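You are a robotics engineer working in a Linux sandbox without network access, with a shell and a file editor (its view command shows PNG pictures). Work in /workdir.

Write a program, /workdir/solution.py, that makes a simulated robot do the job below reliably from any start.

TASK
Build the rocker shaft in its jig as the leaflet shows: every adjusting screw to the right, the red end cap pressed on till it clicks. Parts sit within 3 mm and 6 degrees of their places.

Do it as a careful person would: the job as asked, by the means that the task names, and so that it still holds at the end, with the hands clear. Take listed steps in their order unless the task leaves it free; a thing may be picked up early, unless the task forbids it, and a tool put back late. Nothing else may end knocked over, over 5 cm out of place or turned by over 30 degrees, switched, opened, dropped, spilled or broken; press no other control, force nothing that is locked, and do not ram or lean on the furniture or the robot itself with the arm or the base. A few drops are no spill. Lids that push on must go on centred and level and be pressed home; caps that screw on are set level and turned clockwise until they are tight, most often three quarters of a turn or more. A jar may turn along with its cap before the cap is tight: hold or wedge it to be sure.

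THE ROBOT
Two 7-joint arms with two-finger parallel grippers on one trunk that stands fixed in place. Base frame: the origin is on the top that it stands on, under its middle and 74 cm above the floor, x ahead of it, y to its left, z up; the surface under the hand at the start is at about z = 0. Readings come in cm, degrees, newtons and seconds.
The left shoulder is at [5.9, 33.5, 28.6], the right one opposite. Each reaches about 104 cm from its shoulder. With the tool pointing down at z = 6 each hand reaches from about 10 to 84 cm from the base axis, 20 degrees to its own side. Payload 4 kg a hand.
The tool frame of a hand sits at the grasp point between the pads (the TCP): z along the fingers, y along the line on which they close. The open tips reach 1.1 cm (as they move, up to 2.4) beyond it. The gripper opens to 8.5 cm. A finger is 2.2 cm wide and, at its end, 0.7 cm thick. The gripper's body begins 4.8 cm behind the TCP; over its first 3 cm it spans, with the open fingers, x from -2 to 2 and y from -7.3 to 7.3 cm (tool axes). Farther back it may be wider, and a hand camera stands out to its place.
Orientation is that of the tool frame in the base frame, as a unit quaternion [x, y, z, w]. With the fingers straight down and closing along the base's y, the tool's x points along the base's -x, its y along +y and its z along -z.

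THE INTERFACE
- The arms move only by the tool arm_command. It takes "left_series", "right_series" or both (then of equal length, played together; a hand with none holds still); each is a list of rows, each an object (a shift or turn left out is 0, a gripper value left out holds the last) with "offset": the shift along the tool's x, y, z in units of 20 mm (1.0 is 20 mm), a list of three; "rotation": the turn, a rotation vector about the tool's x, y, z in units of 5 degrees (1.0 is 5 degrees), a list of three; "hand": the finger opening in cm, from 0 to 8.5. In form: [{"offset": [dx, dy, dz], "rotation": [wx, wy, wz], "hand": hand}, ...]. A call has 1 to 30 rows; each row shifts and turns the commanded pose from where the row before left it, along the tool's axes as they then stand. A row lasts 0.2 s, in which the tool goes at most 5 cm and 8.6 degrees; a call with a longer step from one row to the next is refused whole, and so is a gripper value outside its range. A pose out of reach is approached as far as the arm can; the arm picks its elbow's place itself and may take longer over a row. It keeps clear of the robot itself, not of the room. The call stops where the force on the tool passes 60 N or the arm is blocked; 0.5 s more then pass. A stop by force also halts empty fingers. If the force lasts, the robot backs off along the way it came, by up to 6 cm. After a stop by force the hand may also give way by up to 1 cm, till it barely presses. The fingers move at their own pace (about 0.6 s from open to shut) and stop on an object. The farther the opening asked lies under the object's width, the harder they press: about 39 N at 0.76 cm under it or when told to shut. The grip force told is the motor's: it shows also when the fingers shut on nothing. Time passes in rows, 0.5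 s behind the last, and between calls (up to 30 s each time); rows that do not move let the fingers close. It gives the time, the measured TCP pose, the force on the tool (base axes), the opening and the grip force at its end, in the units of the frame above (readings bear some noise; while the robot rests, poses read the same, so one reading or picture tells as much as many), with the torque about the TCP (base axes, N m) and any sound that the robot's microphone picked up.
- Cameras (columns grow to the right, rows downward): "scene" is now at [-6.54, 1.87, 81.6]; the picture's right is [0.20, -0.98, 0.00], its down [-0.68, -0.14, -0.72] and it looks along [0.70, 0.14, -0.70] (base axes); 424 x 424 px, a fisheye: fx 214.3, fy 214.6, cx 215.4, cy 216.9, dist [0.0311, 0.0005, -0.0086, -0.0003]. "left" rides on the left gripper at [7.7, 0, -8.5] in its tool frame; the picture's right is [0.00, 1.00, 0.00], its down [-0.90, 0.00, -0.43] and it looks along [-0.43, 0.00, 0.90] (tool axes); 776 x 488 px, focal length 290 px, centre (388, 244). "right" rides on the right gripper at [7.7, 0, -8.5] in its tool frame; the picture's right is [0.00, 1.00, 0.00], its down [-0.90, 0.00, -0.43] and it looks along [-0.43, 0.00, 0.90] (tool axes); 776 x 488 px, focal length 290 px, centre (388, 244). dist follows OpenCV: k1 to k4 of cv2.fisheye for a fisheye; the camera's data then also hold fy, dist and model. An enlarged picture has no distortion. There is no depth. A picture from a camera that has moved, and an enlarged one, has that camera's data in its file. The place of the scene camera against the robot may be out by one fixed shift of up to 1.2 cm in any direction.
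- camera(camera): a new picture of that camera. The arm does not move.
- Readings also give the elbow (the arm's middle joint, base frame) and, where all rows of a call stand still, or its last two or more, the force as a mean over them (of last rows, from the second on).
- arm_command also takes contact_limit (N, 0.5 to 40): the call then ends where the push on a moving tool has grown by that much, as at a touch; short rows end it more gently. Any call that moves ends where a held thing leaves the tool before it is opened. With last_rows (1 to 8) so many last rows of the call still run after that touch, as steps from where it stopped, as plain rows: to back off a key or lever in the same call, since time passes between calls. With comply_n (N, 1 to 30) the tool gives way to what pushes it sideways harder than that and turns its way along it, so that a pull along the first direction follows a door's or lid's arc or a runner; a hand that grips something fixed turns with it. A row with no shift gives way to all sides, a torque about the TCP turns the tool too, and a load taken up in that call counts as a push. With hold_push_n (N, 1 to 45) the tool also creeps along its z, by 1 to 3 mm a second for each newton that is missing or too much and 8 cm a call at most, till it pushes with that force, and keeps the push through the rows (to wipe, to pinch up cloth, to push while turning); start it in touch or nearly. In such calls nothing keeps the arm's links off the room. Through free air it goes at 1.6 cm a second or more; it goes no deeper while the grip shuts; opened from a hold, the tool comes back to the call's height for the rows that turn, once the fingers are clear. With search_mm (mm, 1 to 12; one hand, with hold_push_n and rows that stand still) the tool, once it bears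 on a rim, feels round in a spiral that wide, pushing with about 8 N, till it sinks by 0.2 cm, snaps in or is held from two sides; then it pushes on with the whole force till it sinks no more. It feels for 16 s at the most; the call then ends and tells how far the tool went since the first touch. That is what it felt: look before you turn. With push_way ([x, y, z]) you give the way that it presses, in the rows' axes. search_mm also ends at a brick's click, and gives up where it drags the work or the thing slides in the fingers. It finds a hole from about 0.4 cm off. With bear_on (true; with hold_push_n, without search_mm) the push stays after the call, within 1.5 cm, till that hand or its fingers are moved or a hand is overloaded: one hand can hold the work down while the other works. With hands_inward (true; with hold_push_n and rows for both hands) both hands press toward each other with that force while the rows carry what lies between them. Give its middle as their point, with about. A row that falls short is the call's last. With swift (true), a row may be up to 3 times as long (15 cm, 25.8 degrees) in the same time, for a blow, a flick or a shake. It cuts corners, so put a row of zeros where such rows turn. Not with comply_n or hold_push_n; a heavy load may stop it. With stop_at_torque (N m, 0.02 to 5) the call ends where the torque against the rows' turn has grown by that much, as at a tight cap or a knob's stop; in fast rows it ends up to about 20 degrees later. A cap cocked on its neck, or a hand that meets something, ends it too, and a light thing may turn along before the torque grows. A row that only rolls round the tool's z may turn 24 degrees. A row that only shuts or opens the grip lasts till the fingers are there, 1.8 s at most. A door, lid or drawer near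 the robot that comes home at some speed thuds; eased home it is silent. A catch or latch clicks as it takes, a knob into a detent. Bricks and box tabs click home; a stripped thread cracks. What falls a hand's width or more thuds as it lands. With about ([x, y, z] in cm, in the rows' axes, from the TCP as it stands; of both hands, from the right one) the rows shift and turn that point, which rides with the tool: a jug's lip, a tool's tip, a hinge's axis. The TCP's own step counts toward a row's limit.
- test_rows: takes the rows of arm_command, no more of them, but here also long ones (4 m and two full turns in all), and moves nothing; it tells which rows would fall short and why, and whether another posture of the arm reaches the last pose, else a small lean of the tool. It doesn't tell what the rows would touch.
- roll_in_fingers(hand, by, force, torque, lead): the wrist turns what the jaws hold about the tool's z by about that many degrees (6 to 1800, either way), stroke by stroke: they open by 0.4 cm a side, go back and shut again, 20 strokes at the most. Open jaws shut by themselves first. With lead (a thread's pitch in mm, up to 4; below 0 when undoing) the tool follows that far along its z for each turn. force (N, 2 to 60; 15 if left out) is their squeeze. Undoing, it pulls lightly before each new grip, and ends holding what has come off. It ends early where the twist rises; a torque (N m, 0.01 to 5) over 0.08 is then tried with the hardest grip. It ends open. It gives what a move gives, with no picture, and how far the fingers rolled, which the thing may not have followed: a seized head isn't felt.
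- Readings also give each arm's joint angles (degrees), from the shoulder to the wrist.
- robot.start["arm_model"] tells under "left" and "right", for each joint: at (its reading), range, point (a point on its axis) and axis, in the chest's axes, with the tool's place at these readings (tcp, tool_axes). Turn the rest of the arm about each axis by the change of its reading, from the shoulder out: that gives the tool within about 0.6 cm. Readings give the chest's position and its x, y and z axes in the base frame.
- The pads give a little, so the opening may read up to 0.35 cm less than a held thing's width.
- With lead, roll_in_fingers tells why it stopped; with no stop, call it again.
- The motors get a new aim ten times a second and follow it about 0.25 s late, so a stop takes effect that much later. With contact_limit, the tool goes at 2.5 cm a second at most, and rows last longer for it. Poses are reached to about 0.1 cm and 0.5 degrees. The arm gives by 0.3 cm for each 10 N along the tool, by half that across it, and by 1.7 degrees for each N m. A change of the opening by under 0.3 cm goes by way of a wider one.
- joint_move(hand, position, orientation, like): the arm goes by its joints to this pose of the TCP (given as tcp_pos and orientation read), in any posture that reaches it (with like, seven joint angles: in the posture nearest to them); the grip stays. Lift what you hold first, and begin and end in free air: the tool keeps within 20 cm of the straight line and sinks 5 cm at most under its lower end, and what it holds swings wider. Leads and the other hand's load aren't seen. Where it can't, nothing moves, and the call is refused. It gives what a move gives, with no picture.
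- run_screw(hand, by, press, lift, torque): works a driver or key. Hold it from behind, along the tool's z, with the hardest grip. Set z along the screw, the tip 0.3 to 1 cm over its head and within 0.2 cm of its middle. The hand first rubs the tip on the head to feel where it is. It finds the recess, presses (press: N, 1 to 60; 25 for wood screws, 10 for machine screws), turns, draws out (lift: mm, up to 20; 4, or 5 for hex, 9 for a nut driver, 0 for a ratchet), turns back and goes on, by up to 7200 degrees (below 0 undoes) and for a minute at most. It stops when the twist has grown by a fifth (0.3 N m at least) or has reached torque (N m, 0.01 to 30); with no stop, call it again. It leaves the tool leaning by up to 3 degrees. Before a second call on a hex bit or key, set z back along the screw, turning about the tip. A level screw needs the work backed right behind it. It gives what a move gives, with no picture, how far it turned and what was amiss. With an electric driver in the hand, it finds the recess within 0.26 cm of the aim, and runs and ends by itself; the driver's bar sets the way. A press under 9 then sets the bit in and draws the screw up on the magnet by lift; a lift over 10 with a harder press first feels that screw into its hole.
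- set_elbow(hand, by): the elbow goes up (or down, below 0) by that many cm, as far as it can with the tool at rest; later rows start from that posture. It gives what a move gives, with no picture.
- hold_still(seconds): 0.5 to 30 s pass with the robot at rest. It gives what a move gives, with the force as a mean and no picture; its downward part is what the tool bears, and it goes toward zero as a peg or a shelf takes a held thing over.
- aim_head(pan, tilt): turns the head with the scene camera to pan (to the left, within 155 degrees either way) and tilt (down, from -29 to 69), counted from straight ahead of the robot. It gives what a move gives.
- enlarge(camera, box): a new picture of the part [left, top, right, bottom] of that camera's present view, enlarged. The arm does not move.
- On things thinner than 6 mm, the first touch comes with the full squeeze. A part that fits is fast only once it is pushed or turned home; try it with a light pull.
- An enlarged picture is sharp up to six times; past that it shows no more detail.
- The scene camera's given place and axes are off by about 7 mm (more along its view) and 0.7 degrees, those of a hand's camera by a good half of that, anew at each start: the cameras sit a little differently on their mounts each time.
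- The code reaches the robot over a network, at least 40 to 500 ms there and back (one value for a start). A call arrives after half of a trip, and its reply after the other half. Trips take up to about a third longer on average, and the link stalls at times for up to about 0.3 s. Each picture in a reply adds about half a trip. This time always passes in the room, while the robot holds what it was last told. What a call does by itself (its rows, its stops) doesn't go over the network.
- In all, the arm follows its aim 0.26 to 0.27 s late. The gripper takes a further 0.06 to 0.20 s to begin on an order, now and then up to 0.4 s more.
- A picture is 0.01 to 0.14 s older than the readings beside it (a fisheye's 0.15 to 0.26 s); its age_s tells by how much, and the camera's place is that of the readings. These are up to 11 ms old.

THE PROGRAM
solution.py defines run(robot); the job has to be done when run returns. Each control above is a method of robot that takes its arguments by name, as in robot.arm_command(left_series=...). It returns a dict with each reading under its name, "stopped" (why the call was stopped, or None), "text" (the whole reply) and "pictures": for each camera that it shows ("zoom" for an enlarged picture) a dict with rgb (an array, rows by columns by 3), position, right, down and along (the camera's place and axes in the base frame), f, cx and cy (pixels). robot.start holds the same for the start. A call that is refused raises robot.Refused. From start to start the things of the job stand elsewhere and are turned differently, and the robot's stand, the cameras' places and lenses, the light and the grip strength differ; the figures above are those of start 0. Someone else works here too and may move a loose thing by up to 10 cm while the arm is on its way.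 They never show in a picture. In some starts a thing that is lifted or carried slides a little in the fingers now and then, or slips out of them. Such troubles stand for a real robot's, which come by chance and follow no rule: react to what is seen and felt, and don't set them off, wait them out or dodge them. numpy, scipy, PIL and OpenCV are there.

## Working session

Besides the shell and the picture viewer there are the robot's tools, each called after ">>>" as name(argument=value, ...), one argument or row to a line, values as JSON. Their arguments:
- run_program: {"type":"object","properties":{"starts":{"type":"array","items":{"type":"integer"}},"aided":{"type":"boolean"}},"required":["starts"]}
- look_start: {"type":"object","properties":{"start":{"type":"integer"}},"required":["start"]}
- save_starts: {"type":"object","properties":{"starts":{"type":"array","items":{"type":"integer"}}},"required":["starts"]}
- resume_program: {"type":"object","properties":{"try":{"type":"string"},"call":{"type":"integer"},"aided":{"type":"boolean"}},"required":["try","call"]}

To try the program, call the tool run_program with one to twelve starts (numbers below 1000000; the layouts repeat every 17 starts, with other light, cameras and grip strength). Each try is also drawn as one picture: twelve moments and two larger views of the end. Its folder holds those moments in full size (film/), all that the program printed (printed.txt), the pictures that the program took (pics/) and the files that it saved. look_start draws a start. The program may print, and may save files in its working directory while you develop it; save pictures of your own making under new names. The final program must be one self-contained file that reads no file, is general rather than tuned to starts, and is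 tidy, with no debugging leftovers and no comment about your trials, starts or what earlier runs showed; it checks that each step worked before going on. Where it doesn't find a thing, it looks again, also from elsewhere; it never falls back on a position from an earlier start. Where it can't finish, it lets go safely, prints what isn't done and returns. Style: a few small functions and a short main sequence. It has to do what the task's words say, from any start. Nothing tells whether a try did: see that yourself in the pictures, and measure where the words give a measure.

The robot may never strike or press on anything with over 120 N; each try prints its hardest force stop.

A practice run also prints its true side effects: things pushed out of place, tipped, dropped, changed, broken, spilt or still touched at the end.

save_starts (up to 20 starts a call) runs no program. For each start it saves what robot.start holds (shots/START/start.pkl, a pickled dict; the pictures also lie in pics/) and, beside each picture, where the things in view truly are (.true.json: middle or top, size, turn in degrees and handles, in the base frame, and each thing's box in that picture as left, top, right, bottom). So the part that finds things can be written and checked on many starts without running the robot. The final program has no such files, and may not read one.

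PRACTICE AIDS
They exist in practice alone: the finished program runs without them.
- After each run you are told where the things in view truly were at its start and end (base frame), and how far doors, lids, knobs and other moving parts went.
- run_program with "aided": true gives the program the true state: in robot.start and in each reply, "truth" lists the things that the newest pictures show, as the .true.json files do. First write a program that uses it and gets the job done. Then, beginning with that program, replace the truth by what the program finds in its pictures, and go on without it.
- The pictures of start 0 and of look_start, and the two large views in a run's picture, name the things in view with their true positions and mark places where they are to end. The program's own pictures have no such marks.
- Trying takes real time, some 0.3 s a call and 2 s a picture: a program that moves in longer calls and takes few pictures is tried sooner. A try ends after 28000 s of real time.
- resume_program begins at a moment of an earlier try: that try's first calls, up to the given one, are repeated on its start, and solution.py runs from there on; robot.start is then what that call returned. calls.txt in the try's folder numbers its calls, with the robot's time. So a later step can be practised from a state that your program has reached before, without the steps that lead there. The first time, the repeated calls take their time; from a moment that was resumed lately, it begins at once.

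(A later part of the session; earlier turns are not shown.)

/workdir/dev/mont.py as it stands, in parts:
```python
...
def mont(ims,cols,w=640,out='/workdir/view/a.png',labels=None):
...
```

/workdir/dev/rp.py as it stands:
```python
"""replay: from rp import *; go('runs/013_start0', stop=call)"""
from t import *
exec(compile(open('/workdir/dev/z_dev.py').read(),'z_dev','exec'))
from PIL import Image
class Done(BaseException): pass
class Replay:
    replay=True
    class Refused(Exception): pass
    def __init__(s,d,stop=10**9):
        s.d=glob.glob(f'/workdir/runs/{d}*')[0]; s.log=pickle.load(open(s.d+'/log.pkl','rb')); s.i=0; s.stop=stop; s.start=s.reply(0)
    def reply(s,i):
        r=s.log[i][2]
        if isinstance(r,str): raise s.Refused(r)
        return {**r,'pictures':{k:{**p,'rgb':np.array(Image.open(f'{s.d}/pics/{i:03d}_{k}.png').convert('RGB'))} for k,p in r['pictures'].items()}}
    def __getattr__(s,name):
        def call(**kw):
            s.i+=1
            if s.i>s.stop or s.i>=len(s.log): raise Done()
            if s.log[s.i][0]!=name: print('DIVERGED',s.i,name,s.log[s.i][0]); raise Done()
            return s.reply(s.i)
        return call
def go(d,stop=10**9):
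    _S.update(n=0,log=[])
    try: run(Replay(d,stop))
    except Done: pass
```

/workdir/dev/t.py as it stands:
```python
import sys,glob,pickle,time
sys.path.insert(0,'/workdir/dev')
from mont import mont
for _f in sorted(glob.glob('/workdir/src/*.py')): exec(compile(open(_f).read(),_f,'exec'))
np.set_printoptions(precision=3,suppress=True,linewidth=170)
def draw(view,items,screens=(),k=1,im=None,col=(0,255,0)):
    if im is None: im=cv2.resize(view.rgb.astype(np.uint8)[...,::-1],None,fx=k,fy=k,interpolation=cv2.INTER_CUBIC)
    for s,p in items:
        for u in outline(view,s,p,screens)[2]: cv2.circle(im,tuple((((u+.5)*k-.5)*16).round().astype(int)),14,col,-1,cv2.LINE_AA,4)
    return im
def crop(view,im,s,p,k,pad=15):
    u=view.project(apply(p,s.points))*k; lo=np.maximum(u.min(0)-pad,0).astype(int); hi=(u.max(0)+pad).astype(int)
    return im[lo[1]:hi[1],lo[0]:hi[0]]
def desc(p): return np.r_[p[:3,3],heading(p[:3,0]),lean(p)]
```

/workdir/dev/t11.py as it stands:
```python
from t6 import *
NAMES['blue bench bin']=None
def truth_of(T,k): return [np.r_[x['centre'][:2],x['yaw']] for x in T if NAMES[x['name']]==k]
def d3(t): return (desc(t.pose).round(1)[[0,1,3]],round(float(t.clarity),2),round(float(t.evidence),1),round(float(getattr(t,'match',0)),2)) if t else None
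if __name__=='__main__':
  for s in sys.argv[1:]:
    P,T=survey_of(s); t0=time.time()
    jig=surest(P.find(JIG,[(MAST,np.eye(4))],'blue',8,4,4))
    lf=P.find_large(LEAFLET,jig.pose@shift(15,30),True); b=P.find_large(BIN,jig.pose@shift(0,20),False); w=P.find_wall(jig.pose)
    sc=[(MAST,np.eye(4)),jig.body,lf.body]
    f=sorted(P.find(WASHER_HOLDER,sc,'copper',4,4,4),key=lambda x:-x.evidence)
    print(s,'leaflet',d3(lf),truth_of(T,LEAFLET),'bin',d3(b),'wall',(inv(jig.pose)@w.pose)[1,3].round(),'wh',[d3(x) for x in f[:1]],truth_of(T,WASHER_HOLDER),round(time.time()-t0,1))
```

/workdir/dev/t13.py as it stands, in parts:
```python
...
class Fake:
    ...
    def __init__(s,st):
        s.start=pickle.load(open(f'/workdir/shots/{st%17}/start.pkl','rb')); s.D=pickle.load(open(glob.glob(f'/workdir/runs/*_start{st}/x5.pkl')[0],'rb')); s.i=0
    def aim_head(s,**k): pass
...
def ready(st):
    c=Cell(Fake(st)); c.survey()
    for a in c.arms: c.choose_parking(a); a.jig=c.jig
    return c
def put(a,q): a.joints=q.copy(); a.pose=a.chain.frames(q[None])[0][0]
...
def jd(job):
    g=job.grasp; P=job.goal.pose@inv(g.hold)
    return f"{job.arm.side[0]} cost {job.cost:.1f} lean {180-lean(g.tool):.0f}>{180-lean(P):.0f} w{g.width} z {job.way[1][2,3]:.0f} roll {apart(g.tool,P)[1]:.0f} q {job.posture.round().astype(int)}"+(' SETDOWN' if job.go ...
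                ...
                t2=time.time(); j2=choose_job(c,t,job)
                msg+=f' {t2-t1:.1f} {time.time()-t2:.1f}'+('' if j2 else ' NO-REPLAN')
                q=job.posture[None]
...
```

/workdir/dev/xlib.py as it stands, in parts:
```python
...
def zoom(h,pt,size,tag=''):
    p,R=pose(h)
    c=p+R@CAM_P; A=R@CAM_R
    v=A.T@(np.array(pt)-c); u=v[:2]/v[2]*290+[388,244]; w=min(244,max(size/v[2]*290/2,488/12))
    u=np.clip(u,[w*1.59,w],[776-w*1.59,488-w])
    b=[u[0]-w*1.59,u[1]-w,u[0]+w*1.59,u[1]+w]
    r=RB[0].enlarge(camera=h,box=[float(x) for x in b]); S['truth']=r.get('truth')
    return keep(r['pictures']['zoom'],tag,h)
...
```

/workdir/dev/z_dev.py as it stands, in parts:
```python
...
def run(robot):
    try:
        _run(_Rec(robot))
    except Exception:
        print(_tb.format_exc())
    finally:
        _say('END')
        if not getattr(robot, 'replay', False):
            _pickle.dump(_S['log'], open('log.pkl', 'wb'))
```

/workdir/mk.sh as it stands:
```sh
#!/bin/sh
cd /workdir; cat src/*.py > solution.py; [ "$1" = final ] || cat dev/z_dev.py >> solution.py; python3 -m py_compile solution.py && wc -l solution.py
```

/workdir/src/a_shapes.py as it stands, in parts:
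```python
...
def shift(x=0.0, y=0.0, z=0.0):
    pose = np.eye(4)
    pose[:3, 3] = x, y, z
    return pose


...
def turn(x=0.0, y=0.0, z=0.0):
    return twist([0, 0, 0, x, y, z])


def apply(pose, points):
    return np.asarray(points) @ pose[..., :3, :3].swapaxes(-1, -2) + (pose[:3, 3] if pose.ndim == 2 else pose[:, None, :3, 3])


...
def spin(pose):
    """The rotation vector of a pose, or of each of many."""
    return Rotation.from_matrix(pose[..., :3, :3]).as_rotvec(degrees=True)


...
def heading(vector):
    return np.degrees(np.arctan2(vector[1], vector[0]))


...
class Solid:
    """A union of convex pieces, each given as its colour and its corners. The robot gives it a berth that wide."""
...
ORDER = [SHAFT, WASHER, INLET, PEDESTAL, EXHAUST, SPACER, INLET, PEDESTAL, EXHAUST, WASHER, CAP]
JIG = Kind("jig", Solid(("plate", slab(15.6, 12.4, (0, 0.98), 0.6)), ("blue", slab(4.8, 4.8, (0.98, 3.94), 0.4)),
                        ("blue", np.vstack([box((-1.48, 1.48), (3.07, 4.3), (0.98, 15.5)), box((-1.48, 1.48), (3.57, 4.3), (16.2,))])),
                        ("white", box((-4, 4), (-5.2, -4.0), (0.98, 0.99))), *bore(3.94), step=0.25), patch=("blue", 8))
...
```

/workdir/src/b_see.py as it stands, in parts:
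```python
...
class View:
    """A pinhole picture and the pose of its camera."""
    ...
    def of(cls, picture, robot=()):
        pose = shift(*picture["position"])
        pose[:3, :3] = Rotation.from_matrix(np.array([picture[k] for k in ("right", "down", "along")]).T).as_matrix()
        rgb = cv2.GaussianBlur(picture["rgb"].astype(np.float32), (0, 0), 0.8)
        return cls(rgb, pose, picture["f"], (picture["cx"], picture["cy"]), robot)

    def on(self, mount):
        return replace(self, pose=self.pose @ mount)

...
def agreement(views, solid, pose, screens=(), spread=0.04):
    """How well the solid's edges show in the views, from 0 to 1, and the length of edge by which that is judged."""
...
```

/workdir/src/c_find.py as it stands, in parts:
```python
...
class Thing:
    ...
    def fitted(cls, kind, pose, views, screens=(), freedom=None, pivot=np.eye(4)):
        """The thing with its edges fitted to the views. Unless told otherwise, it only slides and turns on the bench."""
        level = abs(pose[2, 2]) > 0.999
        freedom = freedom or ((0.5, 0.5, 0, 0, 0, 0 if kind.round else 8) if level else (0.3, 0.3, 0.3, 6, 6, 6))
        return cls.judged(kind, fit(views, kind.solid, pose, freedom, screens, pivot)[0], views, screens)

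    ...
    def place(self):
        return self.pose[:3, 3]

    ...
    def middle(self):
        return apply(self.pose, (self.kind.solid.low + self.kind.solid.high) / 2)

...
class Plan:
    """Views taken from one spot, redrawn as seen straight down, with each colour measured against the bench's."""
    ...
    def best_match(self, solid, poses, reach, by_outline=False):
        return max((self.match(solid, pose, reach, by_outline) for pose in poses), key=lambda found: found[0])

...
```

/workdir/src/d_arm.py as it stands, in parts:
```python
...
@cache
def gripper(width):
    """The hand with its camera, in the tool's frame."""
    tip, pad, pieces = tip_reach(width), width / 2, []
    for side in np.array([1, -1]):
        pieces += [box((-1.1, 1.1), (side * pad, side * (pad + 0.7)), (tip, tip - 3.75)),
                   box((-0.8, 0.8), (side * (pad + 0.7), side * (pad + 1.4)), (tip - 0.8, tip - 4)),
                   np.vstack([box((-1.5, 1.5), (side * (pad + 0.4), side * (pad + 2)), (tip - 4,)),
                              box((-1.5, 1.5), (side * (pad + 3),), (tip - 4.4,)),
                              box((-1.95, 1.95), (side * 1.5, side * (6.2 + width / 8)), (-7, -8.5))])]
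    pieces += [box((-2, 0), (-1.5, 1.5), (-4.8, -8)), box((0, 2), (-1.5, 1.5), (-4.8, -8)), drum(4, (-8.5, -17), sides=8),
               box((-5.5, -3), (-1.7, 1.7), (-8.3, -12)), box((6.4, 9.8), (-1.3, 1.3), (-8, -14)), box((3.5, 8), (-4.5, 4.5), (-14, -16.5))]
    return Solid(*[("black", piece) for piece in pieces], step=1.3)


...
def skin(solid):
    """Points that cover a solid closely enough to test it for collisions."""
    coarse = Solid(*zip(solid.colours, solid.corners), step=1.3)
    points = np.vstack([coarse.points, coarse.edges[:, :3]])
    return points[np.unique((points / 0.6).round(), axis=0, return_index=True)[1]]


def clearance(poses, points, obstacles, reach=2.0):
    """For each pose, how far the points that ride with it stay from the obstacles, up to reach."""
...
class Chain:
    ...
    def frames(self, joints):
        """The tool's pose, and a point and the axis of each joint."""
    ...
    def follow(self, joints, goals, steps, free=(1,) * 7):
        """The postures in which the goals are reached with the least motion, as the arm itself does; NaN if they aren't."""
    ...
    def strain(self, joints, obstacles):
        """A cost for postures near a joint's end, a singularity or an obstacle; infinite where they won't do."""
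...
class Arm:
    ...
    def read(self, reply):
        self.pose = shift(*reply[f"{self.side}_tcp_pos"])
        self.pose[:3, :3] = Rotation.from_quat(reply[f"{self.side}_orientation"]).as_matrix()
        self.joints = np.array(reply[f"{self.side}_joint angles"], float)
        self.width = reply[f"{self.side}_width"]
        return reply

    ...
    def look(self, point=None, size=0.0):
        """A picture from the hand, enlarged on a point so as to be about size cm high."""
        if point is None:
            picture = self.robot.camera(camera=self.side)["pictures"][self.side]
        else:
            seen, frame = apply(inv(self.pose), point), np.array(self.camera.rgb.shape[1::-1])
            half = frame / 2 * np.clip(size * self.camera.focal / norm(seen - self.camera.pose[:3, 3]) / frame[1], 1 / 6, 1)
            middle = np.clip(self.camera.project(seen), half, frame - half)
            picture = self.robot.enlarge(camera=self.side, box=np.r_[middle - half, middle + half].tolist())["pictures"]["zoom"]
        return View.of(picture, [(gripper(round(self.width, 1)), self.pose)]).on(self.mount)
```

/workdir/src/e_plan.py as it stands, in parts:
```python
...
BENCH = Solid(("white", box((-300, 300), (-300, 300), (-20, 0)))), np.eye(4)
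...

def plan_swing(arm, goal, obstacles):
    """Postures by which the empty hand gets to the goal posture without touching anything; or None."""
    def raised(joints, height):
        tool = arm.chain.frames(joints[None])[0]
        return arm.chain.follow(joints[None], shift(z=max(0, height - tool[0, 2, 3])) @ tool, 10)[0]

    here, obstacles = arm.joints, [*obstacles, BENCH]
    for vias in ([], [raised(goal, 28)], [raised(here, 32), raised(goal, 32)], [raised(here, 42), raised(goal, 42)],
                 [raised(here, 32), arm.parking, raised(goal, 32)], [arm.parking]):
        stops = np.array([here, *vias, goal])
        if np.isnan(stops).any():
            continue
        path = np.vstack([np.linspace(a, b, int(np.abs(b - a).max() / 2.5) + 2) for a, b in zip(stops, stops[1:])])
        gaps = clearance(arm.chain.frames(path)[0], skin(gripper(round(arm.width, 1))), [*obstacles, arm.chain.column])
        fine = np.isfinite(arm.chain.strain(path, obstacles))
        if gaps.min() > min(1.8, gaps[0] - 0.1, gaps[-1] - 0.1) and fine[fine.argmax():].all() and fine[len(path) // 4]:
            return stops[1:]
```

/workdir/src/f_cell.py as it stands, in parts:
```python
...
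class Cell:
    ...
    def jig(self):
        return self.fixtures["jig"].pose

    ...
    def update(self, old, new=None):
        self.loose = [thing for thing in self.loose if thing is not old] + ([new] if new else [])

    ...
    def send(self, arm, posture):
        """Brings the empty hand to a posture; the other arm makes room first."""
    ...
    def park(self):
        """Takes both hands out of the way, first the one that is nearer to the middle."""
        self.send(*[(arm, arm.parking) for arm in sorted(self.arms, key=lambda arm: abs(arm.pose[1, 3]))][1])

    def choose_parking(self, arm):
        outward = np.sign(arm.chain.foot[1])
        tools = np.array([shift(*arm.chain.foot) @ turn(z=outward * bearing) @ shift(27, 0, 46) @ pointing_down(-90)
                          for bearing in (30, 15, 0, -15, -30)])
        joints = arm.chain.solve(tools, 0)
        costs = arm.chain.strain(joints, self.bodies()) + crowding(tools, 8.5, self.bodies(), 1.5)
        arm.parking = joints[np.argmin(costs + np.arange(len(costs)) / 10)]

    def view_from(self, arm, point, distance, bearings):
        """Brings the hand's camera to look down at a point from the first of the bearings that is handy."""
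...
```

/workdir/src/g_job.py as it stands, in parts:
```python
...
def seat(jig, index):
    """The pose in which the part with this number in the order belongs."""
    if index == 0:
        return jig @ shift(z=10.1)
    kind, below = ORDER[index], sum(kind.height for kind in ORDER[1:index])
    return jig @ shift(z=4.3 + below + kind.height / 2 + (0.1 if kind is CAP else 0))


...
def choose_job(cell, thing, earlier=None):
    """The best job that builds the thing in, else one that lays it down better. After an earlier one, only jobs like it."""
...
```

>>> run_program(
  starts=[0,1,4,6],
  aided=true,
)

```text
start 0: the program ran to its end; ended at 67 s after 22 calls; force stops 0; side effects: none; picture: runs/013_start0/film.png
truly, at the start (base frame, cm): rocker shaft middle [49.6, 12.1, 9.1], turned -109.0 degrees; thrust washer middle [36.8, -16.6, 1.8], turned -107.0 degrees; inlet rocker middle [20.8, 23.2, 0.8], turned -66.0 degrees; rocker pedestal middle [34.6, 28.9, 1.0], turned -77.0 degrees; exhaust rocker middle [23.4, -17.8, 0.8], turned -171.0 degrees; spacer tube middle [51.5, 21.0, 1.1], turned -46.0 degrees; inlet rocker middle [38.6, 19.3, 0.8], turned -9.0 degrees; rocker pedestal middle [15.1, 2.6, 1.0], turned -104.0 degrees; exhaust rocker middle [12.3, -22.7, 0.8], turned -101.0 degrees; thrust washer middle [35.2, -21.9, 1.8], turned -107.0 degrees; end cap middle [30.1, -8.8, 0.7], turned -115.0 degrees; shaft holder middle [49.6, 12.1, 1.5], turned -109.0 degrees; leaflet middle [55.4, -19.6, 13.3], turned -89.0 degrees; washer holder middle [36.0, -19.3, 1.1], turned -107.0 degrees
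truly, at the end (base frame, cm): rocker shaft middle [49.6, 12.1, 9.1], turned -109.0 degrees; thrust washer middle [36.8, -16.6, 1.8], turned -107.0 degrees; inlet rocker middle [20.8, 23.2, 0.8], turned -66.0 degrees; rocker pedestal middle [34.6, 28.9, 1.0], turned -77.0 degrees; exhaust rocker middle [23.4, -17.8, 0.8], turned -171.0 degrees; spacer tube middle [51.5, 21.0, 1.1], turned -46.0 degrees; inlet rocker middle [38.6, 19.3, 0.8], turned -9.0 degrees; rocker pedestal middle [15.1, 2.6, 1.0], turned -104.0 degrees; exhaust rocker middle [12.3, -22.7, 0.8], turned -101.0 degrees; thrust washer middle [35.2, -21.9, 1.8], turned -107.0 degrees; end cap middle [30.1, -8.8, 0.7], turned -115.0 degrees
   [8 2s] survey ['jig', 'wall', 'leaflet', 'bin', 'shaft holder', 'washer holder'] sha[49 13  9] exh[ 22 -17   1] ped[13  4  1] inl[38 20  1] inl[20 24  1] ped[33 30  1] exh[ 11 -22   1] end[29 -8  1] spa[51 22  1] was[ 34 -21   2] was[ 36 -16   2] (7.8)
Not done: the views of the jig don't agree.
   [22 66s] END

start 1: the program ran to its end; ended at 57 s after 21 calls; force stops 0; side effects: none; picture: runs/013_start1/film.png
truly, at the start (base frame, cm): rocker shaft middle [43.7, 11.2, 9.1], turned -85.0 degrees; thrust washer middle [41.2, -24.9, 1.8], turned -77.0 degrees; inlet rocker middle [17.5, 27.5, 0.8], turned 70.0 degrees; rocker pedestal middle [31.5, 32.3, 1.0], turned -161.0 degrees; exhaust rocker middle [21.9, -27.1, 0.8], turned 83.0 degrees; spacer tube middle [19.2, -4.8, 1.1], turned -69.0 degrees; inlet rocker middle [31.9, 15.4, 0.8], turned 140.0 degrees; rocker pedestal middle [34.3, -34.6, 1.0], turned -84.0 degrees; exhaust rocker middle [22.9, -36.5, 0.8], turned 43.0 degrees; thrust washer middle [42.4,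 -30.4, 1.8], turned -77.0 degrees; end cap middle [45.0, -13.2, 0.7], turned -107.0 degrees; leaflet middle [61.7, -26.7, 13.3], turned -99.0 degrees; shaft holder middle [43.7, 11.2, 1.5], turned -85.0 degrees; washer holder middle [41.8, -27.6, 1.1], turned -77.0 degrees
truly, at the end (base frame, cm): rocker shaft middle [43.7, 11.2, 9.1], turned -85.0 degrees; thrust washer middle [41.2, -24.9, 1.8], turned -77.0 degrees; inlet rocker middle [17.5, 27.5, 0.8], turned 70.0 degrees; rocker pedestal middle [31.5, 32.3, 1.0], turned -161.0 degrees; exhaust rocker middle [21.9, -27.1, 0.8], turned 83.0 degrees; spacer tube middle [19.2, -4.8, 1.1], turned -69.0 degrees; inlet rocker middle [31.9, 15.4, 0.8], turned 140.0 degrees; rocker pedestal middle [34.3, -34.6, 1.0], turned -84.0 degrees; exhaust rocker middle [22.9, -36.5, 0.8], turned 43.0 degrees; thrust washer middle [42.4, -30.4, 1.8], turned -77.0 degrees; end cap middle [45.0, -13.2, 0.7], turned -107.0 degrees
   [8 1s] survey ['jig', 'wall', 'leaflet', 'bin', 'shaft holder', 'washer holder'] sha[43 12  9] inl[17 28  1] inl[31 16  1] exh[ 23 -35   1] exh[ 22 -26   1] ped[30 34  1] ped[ 34 -34   1] spa[19 -4  1] end[ 45 -12   1] was[ 41 -24   2] was[ 42 -29   2] (7.5)
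Not done: the views of the jig don't agree.
   [21 57s] END

start 4: the program ran to its end; ended at 39 s after 18 calls; force stops 0; side effects: none; picture: runs/013_start4/film.png
truly, at the start (base frame, cm): rocker shaft middle [35.9, -0.8, 9.1], turned -54.0 degrees; thrust washer middle [38.4, -15.4, 1.8], turned -44.0 degrees; inlet rocker middle [3.3, 12.4, 0.8], turned 28.0 degrees; rocker pedestal middle [-6.4, -11.6, 1.0], turned -177.0 degrees; exhaust rocker middle [17.5, -28.0, 0.8], turned -47.0 degrees; inlet rocker middle [1.0, -19.2, 0.8], turned -5.0 degrees; rocker pedestal middle [32.5, -34.3, 1.0], turned -61.0 degrees; exhaust rocker middle [32.0, -49.6, 0.8], turned 1.0 degrees; thrust washer middle [42.5, -19.2, 1.8], turned -44.0 degrees; end cap middle [44.6, -27.5, 0.7], turned 171.0 degrees; leaflet middle [65.8, -13.6, 13.3], turned -31.0 degrees; shaft holder middle [35.9, -0.8, 1.5], turned -54.0 degrees; washer holder middle [40.5, -17.3, 1.1], turned -44.0 degrees
truly, at the end (base frame, cm): rocker shaft middle [35.9, -0.8, 9.1], turned -54.0 degrees; thrust washer middle [38.4, -15.4, 1.8], turned -44.0 degrees; inlet rocker middle [3.3, 12.4, 0.8], turned 28.0 degrees; rocker pedestal middle [-6.4, -11.6, 1.0], turned -177.0 degrees; exhaust rocker middle [17.5, -28.0, 0.8], turned -47.0 degrees; spacer tube middle [9.6, -15.0, 1.1], turned -173.0 degrees; inlet rocker middle [1.0, -19.2, 0.8], turned -5.0 degrees; rocker pedestal middle [32.5, -34.3, 1.0], turned -61.0 degrees; exhaust rocker middle [32.0, -49.6, 0.8], turned 1.0 degrees; thrust washer middle [42.5, -19.2, 1.8], turned -44.0 degrees; end cap middle [44.6, -27.5, 0.7], turned 171.0 degrees
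   [8 1s] survey ['jig', 'wall', 'leaflet', 'bin', 'shaft holder', 'washer holder'] sha[34 -1  9] inl[ 2 13  1] ped[ -8 -11   1] exh[ 16 -28   1] inl[  0 -19   1] exh[ 31 -49   1] ped[ 30 -35   1] spa[  8 -15   1] end[ 43 -27   1] was[ 37 -15   2] was[ 41 -19   2] (7.7)
Not done: the arm has no free way.
   [18 39s] END

start 6: the program ran to its end; ended at 58 s after 21 calls; force stops 0; side effects: none; picture: runs/013_start6/film.png
truly, at the start (base frame, cm): rocker shaft middle [48.4, 14.6, 9.1], turned -112.0 degrees; thrust washer middle [41.6, -7.3, 1.8], turned -83.0 degrees; inlet rocker middle [7.6, 19.9, 0.8], turned 30.0 degrees; rocker pedestal middle [14.5, 8.6, 1.0], turned 94.0 degrees; exhaust rocker middle [26.0, -26.9, 0.8], turned 85.0 degrees; spacer tube middle [20.5, 20.2, 1.1], turned 26.0 degrees; inlet rocker middle [35.2, 15.3, 0.8], turned 28.0 degrees; rocker pedestal middle [22.8, -18.4, 1.0], turned 68.0 degrees; exhaust rocker middle [33.7, -39.6, 0.8], turned -15.0 degrees; thrust washer middle [42.4, -12.8, 1.8], turned -83.0 degrees; end cap middle [33.3, -16.1, 0.7], turned 136.0 degrees; leaflet middle [61.3, -23.9, 13.3], turned -92.0 degrees; shaft holder middle [48.4, 14.6, 1.5], turned -112.0 degrees; washer holder middle [42.0, -10.0, 1.1], turned -83.0 degrees
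truly, at the end (base frame, cm): rocker shaft middle [48.4, 14.6, 9.1], turned -112.0 degrees; thrust washer middle [41.6, -7.3, 1.8], turned -83.0 degrees; inlet rocker middle [7.6, 19.9, 0.8], turned 30.0 degrees; rocker pedestal middle [14.5, 8.6, 1.0], turned 94.0 degrees; exhaust rocker middle [26.0, -26.9, 0.8], turned 85.0 degrees; spacer tube middle [20.5, 20.2, 1.1], turned 26.0 degrees; inlet rocker middle [35.2, 15.3, 0.8], turned 28.0 degrees; rocker pedestal middle [22.8, -18.4, 1.0], turned 68.0 degrees; exhaust rocker middle [33.7, -39.6, 0.8], turned -15.0 degrees; thrust washer middle [42.4, -12.8, 1.8], turned -83.0 degrees; end cap middle [33.3, -16.1, 0.7], turned 136.0 degrees
   [8 1s] survey ['jig', 'wall', 'leaflet', 'bin', 'shaft holder', 'washer holder'] sha[50 15  9] inl[37 16  1] inl[ 8 21  1] ped[16  9  1] ped[ 24 -18   1] exh[ 35 -40   1] exh[ 27 -27   1] spa[21 21  1] end[ 34 -16   1] was[43 -7  2] was[ 43 -13   2] (8.0)
Not done: the views of the jig don't agree.
   [21 58s] END
```

```bash
cd /workdir/dev && cat > r1.py <<'EOF'
from rp import *
_a=agreement; _f=fit; ims=[]
def fit(views,solid,pose,freedom,*a,**k):
    r=_f(views,solid,pose,freedom,*a,**k)
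    if solid is JIG.solid:
        print(len(views),desc(pose),'->',desc(r[0]),r[1][:3,3],spin(r[1]),[round(_a([v.on(r[1])],solid,r[0])[0],2) for v in views])
        if len(views)>1: ims[:]=[draw(v.on(r[1]),[(solid,r[0])],k=2) for v in views]
    return r
go(sys.argv[1])
mont(ims,2,800)
EOF
python3 r1.py 013_start0 | cut -c1-220; cat mont.py
```

```text
import cv2,numpy as np,glob,sys
def mont(ims,cols,w=640,out='/workdir/view/a.png',labels=None):
    h=int(w*ims[0].shape[0]/ims[0].shape[1])
    t=[]
    for i,im in enumerate(ims):
        s=min(w/im.shape[1],h/im.shape[0]); r=cv2.resize(im,None,fx=s,fy=s,interpolation=cv2.INTER_AREA if s<1 else cv2.INTER_CUBIC)[:h,:w]
        c=np.zeros((h,w,3),np.uint8); c[:r.shape[0],:r.shape[1]]=r
        cv2.putText(c,str(labels[i]) if labels else str(i),(4,18),0,.55,(0,255,255),1,cv2.LINE_AA); t.append(c)
    while len(t)%cols: t.append(np.zeros_like(t[0]))
    cv2.imwrite(out,np.vstack([np.hstack(t[i:i+cols]) for i in range(0,len(t),cols)]))
if __name__=='__main__':
    f=[x for a in sys.argv[3:] for x in sorted(glob.glob(a))]
    mont([cv2.imread(x) for x in f],int(sys.argv[1]),int(sys.argv[2]),labels=[x.split('/')[-1][:-4] for x in f])Traceback (most recent call last):
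  File "/workdir/dev/r1.py", line 9, in <module>
    go(sys.argv[1])
    ~~^^^^^^^^^^^^^
  File "/workdir/dev/rp.py", line 24, in go
    try: run(Replay(d,stop))
             ~~~~~~^^^^^^^^
  File "/workdir/dev/rp.py", line 10, in __init__
    s.d=glob.glob(f'/workdir/runs/{d}*')[0]; s.log=pickle.load(open(s.d+'/log.pkl','rb')); s.i=0; s.stop=stop; s.start=s.reply(0)
                                                               ~~~~^^^^^^^^^^^^^^^^^^^^^
FileNotFoundError: [Errno 2] No such file or directory: '/workdir/runs/013_start0/log.pkl'
```

View /workdir/view/a.png

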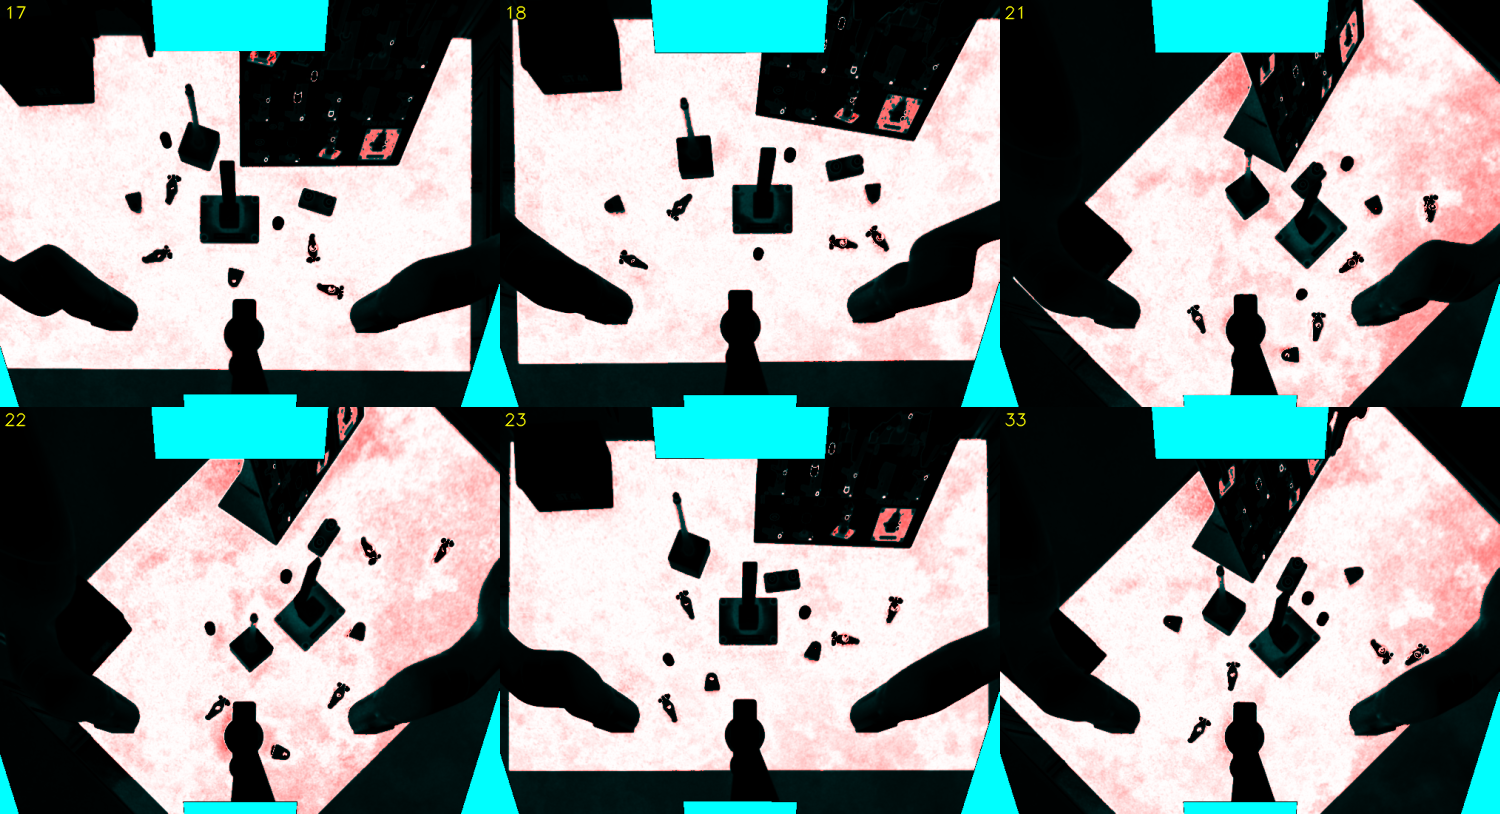

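```bash
cd /workdir && sed -i "s/if not getattr(robot, 'replay', False):/if type(robot).__name__ != 'Replay':/" dev/z_dev.py && ls runs/013_start0/pics | tr '\n' ' ' && cat runs/013_start0/calls.txt | tr '\n' ';' && cat runs/013_start0/pics/011_zoom.json; cd dev; cat > r2.py <<'EOF'
from t import *
import json
from PIL import Image
d=glob.glob('/workdir/runs/'+sys.argv[1])[0]
fs=sorted(glob.glob(d+'/pics/*zoom.png'))[6:]
mont([cv2.imread(f) for f in fs],2,700)
EOF
python3 r2.py 013_start0
```

```text
000_left.json 000_left.png 000_right.json 000_right.png 000_scene.json 000_scene.png 002_scene.json 002_scene.png 003_zoom.json 003_zoom.png 004_zoom.json 004_zoom.png 005_zoom.json 005_zoom.png 006_zoom.json 006_zoom.png 007_zoom.json 007_zoom.png 008_zoom.json 008_zoom.png 018_zoom.json 018_zoom.png 025_zoom.json 025_zoom.png 028_zoom.json 028_zoom.png 1 1.5 s aim_head;2 1.7 s camera;3 2.1 s enlarge;4 2.5 s enlarge;5 2.9 s enlarge;6 3.3 s enlarge;7 3.7 s enlarge;8 4.1 s enlarge;9 16.6 s joint_move;10 21.2 s joint_move;11 26.6 s joint_move;12 31.9 s joint_move;13 37.2 s joint_move;14 37.5 s enlarge;15 43.1 s joint_move;16 48.4 s joint_move;17 53.8 s joint_move;18 54.0 s enlarge;19 59.8 s joint_move;20 60.0 s enlarge;21 63.4 s joint_move;22 66.4 s joint_move;cat: runs/013_start0/pics/011_zoom.json: No such file or directory
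```

View /workdir/view/a.png

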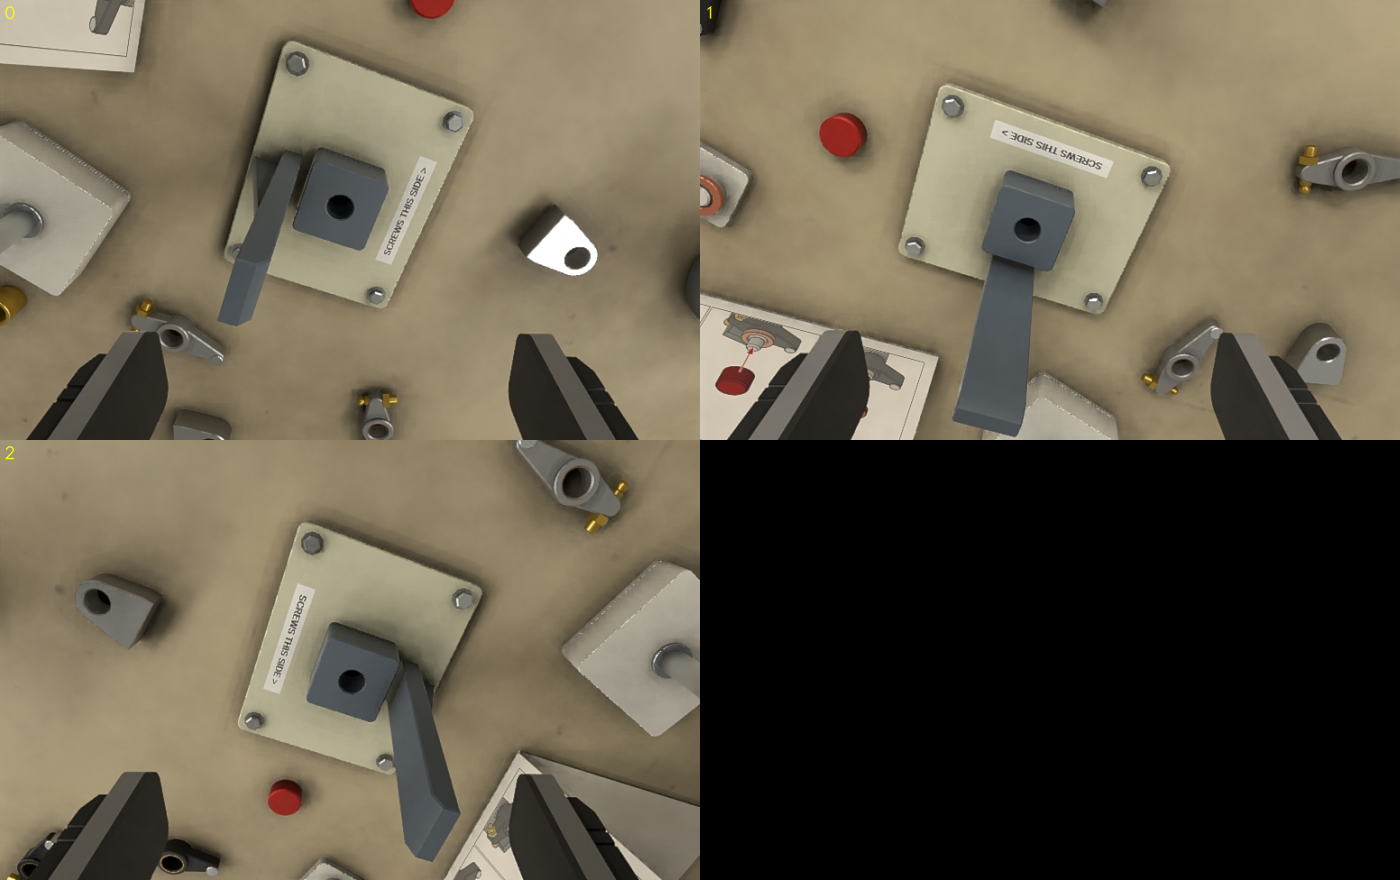

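```bash
cd /workdir/dev && python3 - <<'EOF'
s=open('rp.py').read()
s=s.replace("s.i=0; s.stop=stop; s.start=s.reply(0)","s.i=0; s.stop=stop; s.files={k:sorted(glob.glob(f'{s.d}/pics/*_{k}.png')) for k in ('zoom','scene','left','right')}; s.start=s.reply(0)")
s=s.replace("Image.open(f'{s.d}/pics/{i:03d}_{k}.png')","Image.open(s.files[k][sum(k in x[2]['pictures'] for x in s.log[:i] if not isinstance(x[2],str))])")
open('rp.py','w').write(s)
EOF
cat ../runs/013_start0/pics/018_zoom.json; cat > r2.py <<'EOF'
from t import *
import json
from PIL import Image
d=glob.glob('/workdir/runs/'+sys.argv[1])[0]
fs=sorted(glob.glob(d+'/pics/*zoom.png'))[6:9]
def load(f):
    j=json.load(open(f[:-3]+'json')); j['rgb']=np.array(Image.open(f).convert('RGB')); return View.of(j)
V=[load(f) for f in fs]; jig=shift(29.8,5)@turn(z=-90); middle=jig[:3,3]
places=[]
for v in V:
    m,pose=Plan([v],middle[:2]-22,middle[:2]+22).best_match(JIG.solid,[jig],4)
    t=Thing.fitted(JIG,pose,[v]); print(m,desc(pose),desc(t.pose),t.clarity); places.append(t.pose)
pose = shift(*np.mean([place[:3, 3] - places[0][:3, 3] for place in places], axis=0)) @ places[0]
mount = shift(*np.mean([(pose - place)[:3, 3] @ view.pose[:3, :3] for view, place in zip(V, places)], axis=0))
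print(desc(pose),mount[:3,3])
for _ in range(3):
    pose, more = fit([view.on(mount) for view in V], JIG.solid, pose, (0.5, 0.5, 0, 0, 0, 1), camera_freedom=(0.4,) * 6)
    mount = mount @ more
    print(desc(pose),mount[:3,3],spin(mount),[agreement([v.on(mount)],JIG.solid,pose)[0].round(2) for v in V])
mont([draw(v.on(mount),[(JIG.solid,pose)],k=2) for v in V],2,800)
EOF
python3 r2.py 013_start0
```

```text
{"position": [34.36, -6.65, 32.38], "right": [-0.9417, -0.3364, -0.0001], "down": [-0.3035, 0.8494, 0.4318], "along": [-0.1452, 0.4066, -0.902], "f": 559.3, "cx": 387.2, "cy": 264.6, "age_s": 0.027}0.7024143934249878 [ 31.2   4.4   0.  -90.    0. ] [ 31.046   4.393   0.    -90.128   0.   ] 0.5928965026432013
0.798876941204071 [ 31.4   3.6   0.  -90.    0. ] [ 31.363   3.886   0.    -90.308   0.   ] 0.5479280465934618
0.8375150561332703 [ 30.8   3.4   0.  -90.    0. ] [ 30.849   3.558   0.    -90.2     0.   ] 0.5324912268341592
[ 31.086   3.945   0.    -90.128   0.   ] [ 0.205 -0.289 -0.138]
[ 30.938   3.977   0.    -90.229   0.   ] [ 0.405 -0.202 -0.435] [ 0.151 -0.297 -0.08 ] [np.float64(0.69), np.float64(0.68), np.float64(0.65)]
[ 30.937   3.975   0.    -90.32    0.   ] [ 0.428 -0.206 -0.436] [ 0.144 -0.342  0.005] [np.float64(0.69), np.float64(0.68), np.float64(0.65)]
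[ 30.935   3.974   0.    -90.42    0.   ] [ 0.448 -0.202 -0.435] [ 0.15  -0.382  0.094] [np.float64(0.69), np.float64(0.68), np.float64(0.65)]
```

```bash
cd /workdir && python3 - <<'EOF'
p='src/d_arm.py'; s=open(p).read()
s=s.replace('''def gripper(width):
    """The hand with its camera, in the tool's frame."""''','''def gripper(width, whole=True):
    """The hand with its camera in the tool's frame, or only its fingers."""''')
s=s.replace('''    return Solid(*[("black", piece) for piece in pieces], step=1.3)''','''    return Solid(*[("black", piece) for piece in pieces[:None if whole else 6]], step=1.3)''')
s=s.replace('''[(gripper(round(self.width, 1)), self.pose)]''','''[(gripper(round(self.width, 1), whole=False), self.pose)]''')
open(p,'w').write(s)
EOF
cd dev; cat > t15.py <<'EOF'
from t13 import *
import t as T
_ps=plan_swing
def plan_swing2(arm,goal,obstacles):
    r=_ps(arm,goal,obstacles)
    if r is None:
        print('FAIL',arm.side,arm.joints.round(),goal.round())
        def raised(joints, height):
            tool = arm.chain.frames(joints[None])[0]
            return arm.chain.follow(joints[None], shift(z=max(0, height - tool[0, 2, 3])) @ tool, 10)[0]
        here=arm.joints; obs=[*obstacles,BENCH,arm.chain.column]
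        for vias in ([],[raised(here, 32), raised(goal, 32)],[raised(here, 42), raised(goal, 42)]):
            stops=np.array([here,*vias,goal])
            if np.isnan(stops).any(): print('  nan',np.isnan(stops).any(1)); continue
            path = np.vstack([np.linspace(a, b, int(np.abs(b - a).max() / 2.5) + 2) for a, b in zip(stops, stops[1:])])
            T_=arm.chain.frames(path)[0]
            g=[clearance(T_, skin(gripper(round(arm.width, 1))), [o]).min() for o in obs]
            print('  gaps',[(i,len(obs),round(x,1)) for i,x in enumerate(g) if x<1.8],'strain',[(i,int(np.isinf(arm.chain.strain(path,[o])).sum())) for i,o in enumerate(obs[:-1]) if np.isinf(arm.chain.strain(path,[o])).sum()>np.isinf(arm.chain.strain(path,[BENCH])).sum()],np.isinf(arm.chain.strain(path,[BENCH])).sum(),len(path))
    return r
T.plan_swing=plan_swing2
for st in map(int,sys.argv[1:]):
    c=ready(st); print('==',st,list(c.fixtures))
    for arm in sorted(c.arms, key=lambda arm: abs(arm.pose[1, 3])):
        for b in 20,-70,-160:
            try: c.view_from(arm,apply(c.jig,[0,0,4]),31,[heading(c.jig[:3,0])+b+m for m in (0,20,-20,40,-40)])
            except Setback as e: pass
    c.park()
    for i,k in enumerate(ORDER):
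        ts=[t for t in c.loose if t.kind is k]
        if ts:
            t=min(ts,key=lambda thing: norm(thing.place - c.jig[:3, 3])); job=choose_job(c,t)
            if job:
                job.arm.width=job.grasp.opening
                try: c.send(job.arm,job.posture)
                except Setback as e: put(job.arm,job.posture)
                q=job.posture[None]
                for w in [job.grasp.tool,*job.way,shift(z=4)@job.way[-1]]: q=job.arm.chain.follow(q,w[None],15)
                put(job.arm,q[0])
            c.update(t)
        c.built.append(Thing(k,seat(c.jig,i)))
EOF
(python3 t15.py 19 22 24 > /tmp/a.txt 2>&1 & python3 t15.py 21 25 26 27 > /tmp/b.txt 2>&1; wait); cat /tmp/a.txt /tmp/b.txt | sed 's/np.float64//g' | cut -c1-170
```

```text
== 19 ['jig', 'wall', 'leaflet', 'bin', 'shaft holder', 'washer holder']
FAIL left [  18.   15.  -38.  101.   10.   67. -149.] [ 97.  56. -32.  73.  39.  92.  14.]
  gaps [(18, 23, (0.8)), (19, 23, (-0.0))] strain [(19, 12)] 0 67
  gaps [(19, 23, (-0.8))] strain [(19, 23)] 9 88
  gaps [(19, 23, (-1.7))] strain [] 49 108
== 22 ['jig', 'wall', 'leaflet', 'bin', 'shaft holder', 'washer holder']
FAIL left [  63.   40.    2.   60.   -1.   80. -106.] [ 50.  68.   0.  21.  -0.  91. -19.]
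  gaps [(17, 23, (1.7))] strain [] 0 36
  nan [False False  True False]
  nan [False False  True False]
FAIL right [ 36.   3.   8. 112.  -0.  65.  48.] [ 78.  41.   1.  89. -10.  69. -21.]
  gaps [] strain [(20, 7)] 0 29
  gaps [(20, 23, (0.6))] strain [(20, 16)] 0 51
  gaps [(20, 23, (-0.6))] strain [(19, 11), (20, 24)] 8 66
FAIL left [ 15.  -5.   0.  83.   0. 102.   0.] [ 88.  52. -32.  73.  23.  83. -14.]
  gaps [(18, 23, (-0.7)), (19, 23, (-1.5))] strain [(18, 2), (19, 7)] 0 31
  gaps [(19, 23, (-1.6))] strain [(19, 13)] 0 47
  gaps [(19, 23, (-2.1))] strain [(19, 36)] 30 58
== 24 ['jig', 'wall', 'leaflet', 'bin', 'shaft holder', 'washer holder']
FAIL left [-30.  -5.   0.  83.  -0. 102.   0.] [  76.   63.    0.   35.   -0.   82. -135.]
  gaps [(19, 23, (1.3))] strain [(20, 4)] 0 56
  nan [False False  True False]
  nan [False False  True False]
== 21 ['jig', 'wall', 'leaflet', 'bin', 'shaft holder', 'washer holder']
FAIL left [ 15.  -5.   0.  83.   0. 102.   0.] [ 91.  67. -63.  72.  76. 103.  30.]
  gaps [(18, 23, (0.2)), (19, 23, (-0.7))] strain [(18, 1), (19, 7)] 0 32
  gaps [(19, 23, (-0.2))] strain [] 14 45
  gaps [(19, 23, (-1.1))] strain [] 30 57
== 25 ['jig', 'wall', 'leaflet', 'bin', 'shaft holder', 'washer holder']
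FAIL right [-30.  -5.   0.  83.  -0. 102.   0.] [  95.   37.   -0.   89.    0.   54. -110.]
  gaps [(19, 23, (1.4))] strain [] 0 52
  gaps [(19, 23, (0.7))] strain [(19, 7)] 0 68
  gaps [(18, 23, (0.1)), (19, 23, (-1.3))] strain [(19, 19)] 0 75
== 26 ['jig', 'wall', 'leaflet', 'bin', 'shaft holder', 'washer holder']
FAIL right [-30.  -5.   0.  83.   0. 102.   0.] [ 74.  58.  -0.  45.   0.  77. -39.]
  gaps [] strain [(20, 2)] 0 43
  nan [False False  True False]
  nan [False False  True False]
== 27 ['jig', 'wall', 'leaflet', 'bin', 'shaft holder', 'washer holder']
FAIL right [-30.  -5.   0.  83.   0. 102.   0.] [ 67.  64.   0.  32.  -0.  84. -80.]
  gaps [] strain [(20, 1)] 0 40
  nan [False False  True False]
  nan [False False  True False]
```

```bash
cd /workdir && python3 - <<'EOF'
p='src/e_plan.py'; s=open(p).read()
s=s[:s.index('def plan_swing')]+'''def plan_swing(arm, goal, obstacles):
    """Postures by which the empty hand gets to the goal posture without touching anything; or None."""
    here, obstacles, hand = arm.joints, [*obstacles, BENCH], skin(gripper(round(arm.width, 1)))
    ends = arm.chain.frames(np.array([here, goal]))[0]
    end_gaps = clearance(ends, hand, [*obstacles, arm.chain.column], 3)

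    def free(a, b):
        path = np.linspace(a, b, int(np.abs(b - a).max() / 2.5) + 2)
        if not (np.isfinite(arm.chain.strain(path, obstacles)) | (np.abs(path - here).max(1) < 12)).all():
            return False
        tools = arm.chain.frames(path)[0]
        need = (end_gaps - 0.2 + norm(tools[:, None, :3, 3] - ends[:, :3, 3], axis=-1) / 10).min(1)
        return (clearance(tools, hand, [*obstacles, arm.chain.column], 3) > np.minimum(need, 2.5)).all()

    rng = np.random.default_rng(0)
    raised = [arm.chain.follow([here, goal], shift(z=rise) @ ends, 10) for rise in (6, 14)]
    scattered = [here + (goal - here) * rng.random() + rng.normal(0, [25, 20, 15, 20, 15, 15, 15]) * (0.3 + k / 150) for k in range(200)]
    trees = [[here]], [[goal]]
    for via in [goal, *np.vstack(raised), *scattered]:
        if np.isfinite(via).all():
            nearest = [sorted(tree, key=lambda path: norm(path[-1] - via) + 60 * len(path))[:3] for tree in trees]
            links = [next((path + [via] for path in paths if free(path[-1], via)), None) for paths in nearest]
            if all(links):
                return links[0][1:] + links[1][-2::-1]
            for tree, link in zip(trees, links):
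                tree += [link] if link else []
'''
open(p,'w').write(s)
p='src/f_cell.py'; s=open(p).read()
s=s.replace("for bearing in (30, 15, 0, -15, -30)])","for bearing in range(60, -31, -15)])")
open(p,'w').write(s)
EOF
cd dev; cat > t15.py <<'EOF'
"""planner on true layouts: prints only the hard cases"""
from t13 import *
import t as T, json
def truth(st):
    return pickle.load(open(glob.glob(f'/workdir/runs/*_start{st}/x5.pkl')[0],'rb'))[-1]
def true_cell(st):
    c=ready(st); tr=truth(st); c.loose=[]
    seen=[x for x in tr if NAMES.get(x['name']) in ORDER]
    for x in seen:
        k=NAMES[x['name']]; mid=(k.solid.low+k.solid.high)/2*[1,1,0]
        c.loose.append(Thing(k,shift(*x['centre'])@turn(z=x['yaw'])@shift(*-mid)))
    sh=[x for x in tr if x['name']=='shaft holder'][0]
    d=shift(*(np.array(sh['centre'][:2])-c.fixtures['shaft holder'].place[:2]))
    for n,f in c.fixtures.items(): f.pose=d@f.pose
    for x in tr:
        if x['name']=='washer holder': c.fixtures['washer holder'].pose=shift(*x['centre'][:2])@turn(z=x['yaw'])
    for a in c.arms: c.choose_parking(a); a.jig=c.jig
    return c
def play(c,st,show=3.0):
    out=[]
    for arm in sorted(c.arms, key=lambda arm: abs(arm.pose[1, 3])):
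        for b in 20,-70,-160:
            try:
                if not c.view_from(arm,apply(c.jig,[0,0,4]),31,[heading(c.jig[:3,0])+b+m for m in (0,20,-20,40,-40)]): print(st,'noview',arm.side,b)
            except Setback as e: print(st,'cal',arm.side,e)
    c.park()
    for i,k in enumerate(ORDER):
        ts=[t for t in c.loose if t.kind is k]
        if ts:
            t=min(ts,key=lambda thing: norm(thing.place - c.jig[:3, 3])); t0=time.time(); job=choose_job(c,t); msg=''
            if job:
                job.arm.width=job.grasp.opening
                try: c.send(job.arm,job.posture)
                except Setback as e: put(job.arm,job.posture); msg=str(e)
                if not choose_job(c,t,job): msg+=' NO-REPLAN'
                q=job.posture[None]
                for w in [job.grasp.tool,*job.way,shift(z=4)@job.way[-1]]: q=job.arm.chain.follow(q,w[None],15)
                put(job.arm,q[0])
            out.append(job.cost if job else 99)
            if msg or out[-1]>show or time.time()-t0>8: print(st,k.name[:8],t.place[:2].round(),round(heading(t.pose[:3,0])),jd(job) if job else 'NONE',f'{time.time()-t0:.0f}s',msg)
            c.update(t)
        c.built.append(Thing(k,seat(c.jig,i)))
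    return out
if __name__=='__main__':
    for st in map(int,sys.argv[1:]): play(true_cell(st),st,4.0)
EOF
export OMP_NUM_THREADS=1; (python3 t15.py 17 18 19 20 21 22 23 24 25 > /tmp/a.txt 2>&1 & python3 t15.py 26 27 28 29 30 31 32 33 > /tmp/b.txt 2>&1; wait); cat /tmp/a.txt /tmp/b.txt | cut -c1-150; cd ..; ./mk.sh
```

```text
18 inlet ro [18. 28.] 70 r cost 7.0 lean 33>33 w2.55 z 8 roll 160 q [ 62  38 -32 114  95  26  79] 1s 
18 exhaust  [ 23. -36.] 43 l cost 2.6 lean 0>0 w2.55 z 8 roll 133 q [  76   72    0   15    0   93 -119] 1s the arm has no free way
19 exhaust  [  3. -10.] -150 l cost 4.2 lean 20>20 w2.55 z 23 roll 61 q [ 88  46 -34  85  36  77  18] 0s 
21 exhaust  [ 18. -28.] -47 r cost 5.0 lean 45>45 w2.55 z 8 roll 3 q [-24  39   6 123 -18  64  -3] 0s 
Traceback (most recent call last):
  File "/workdir/dev/t15.py", line 45, in <module>
    for st in map(int,sys.argv[1:]): play(true_cell(st),st,4.0)
                                          ~~~~~~~~~^^^^
  File "/workdir/dev/t15.py", line 12, in true_cell
    sh=[x for x in tr if x['name']=='shaft holder'][0]
       ~~~~~~~~~~~~~~~~~~~~~~~~~~~~~~~~~~~~~~~~~~~~^^^
IndexError: list index out of range
28 inlet ro [9. 7.] 154 r cost 7.9 lean 20>20 w7.6 z 22 roll 116 q [ 80  42   1  86  -6  71 -13] 0s 
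29 inlet ro [15. 24.] 25 r cost 4.2 lean 20>20 w2.55 z 8 roll 115 q [ 71  60   1  45 -15  89 -43] 1s 
31 inlet ro [20. 29.] 69 r cost 5.3 lean 20>20 w2.55 z 8 roll 160 q [ 79  38  -1  93   8  30 -17] 1s 
31 exhaust  [ 25. -36.] 176 l cost 2.6 lean 0>0 w2.55 z 8 roll 93 q [ 74  74   0  11   0  96 -70] 1s the arm has no free way
32 pedestal [10. -5.] -164 l cost 4.3 lean 20>20 w3.8 z 8 roll 74 q [81 44  0 81 -3 75 -6] 1s 
32 inlet ro [31. 34.] 86 r cost 3.0 lean 0>0 w2.55 z 8 roll 176 q [69 73  0 13  0 94 17] 1s the arm has no free way
33 exhaust  [ 24. -37.] -130 l cost 2.5 lean 0>0 w2.55 z 8 roll 85 q [76 75  0  8  0 97 54] 1s the arm has no free way
1408 solution.py
```

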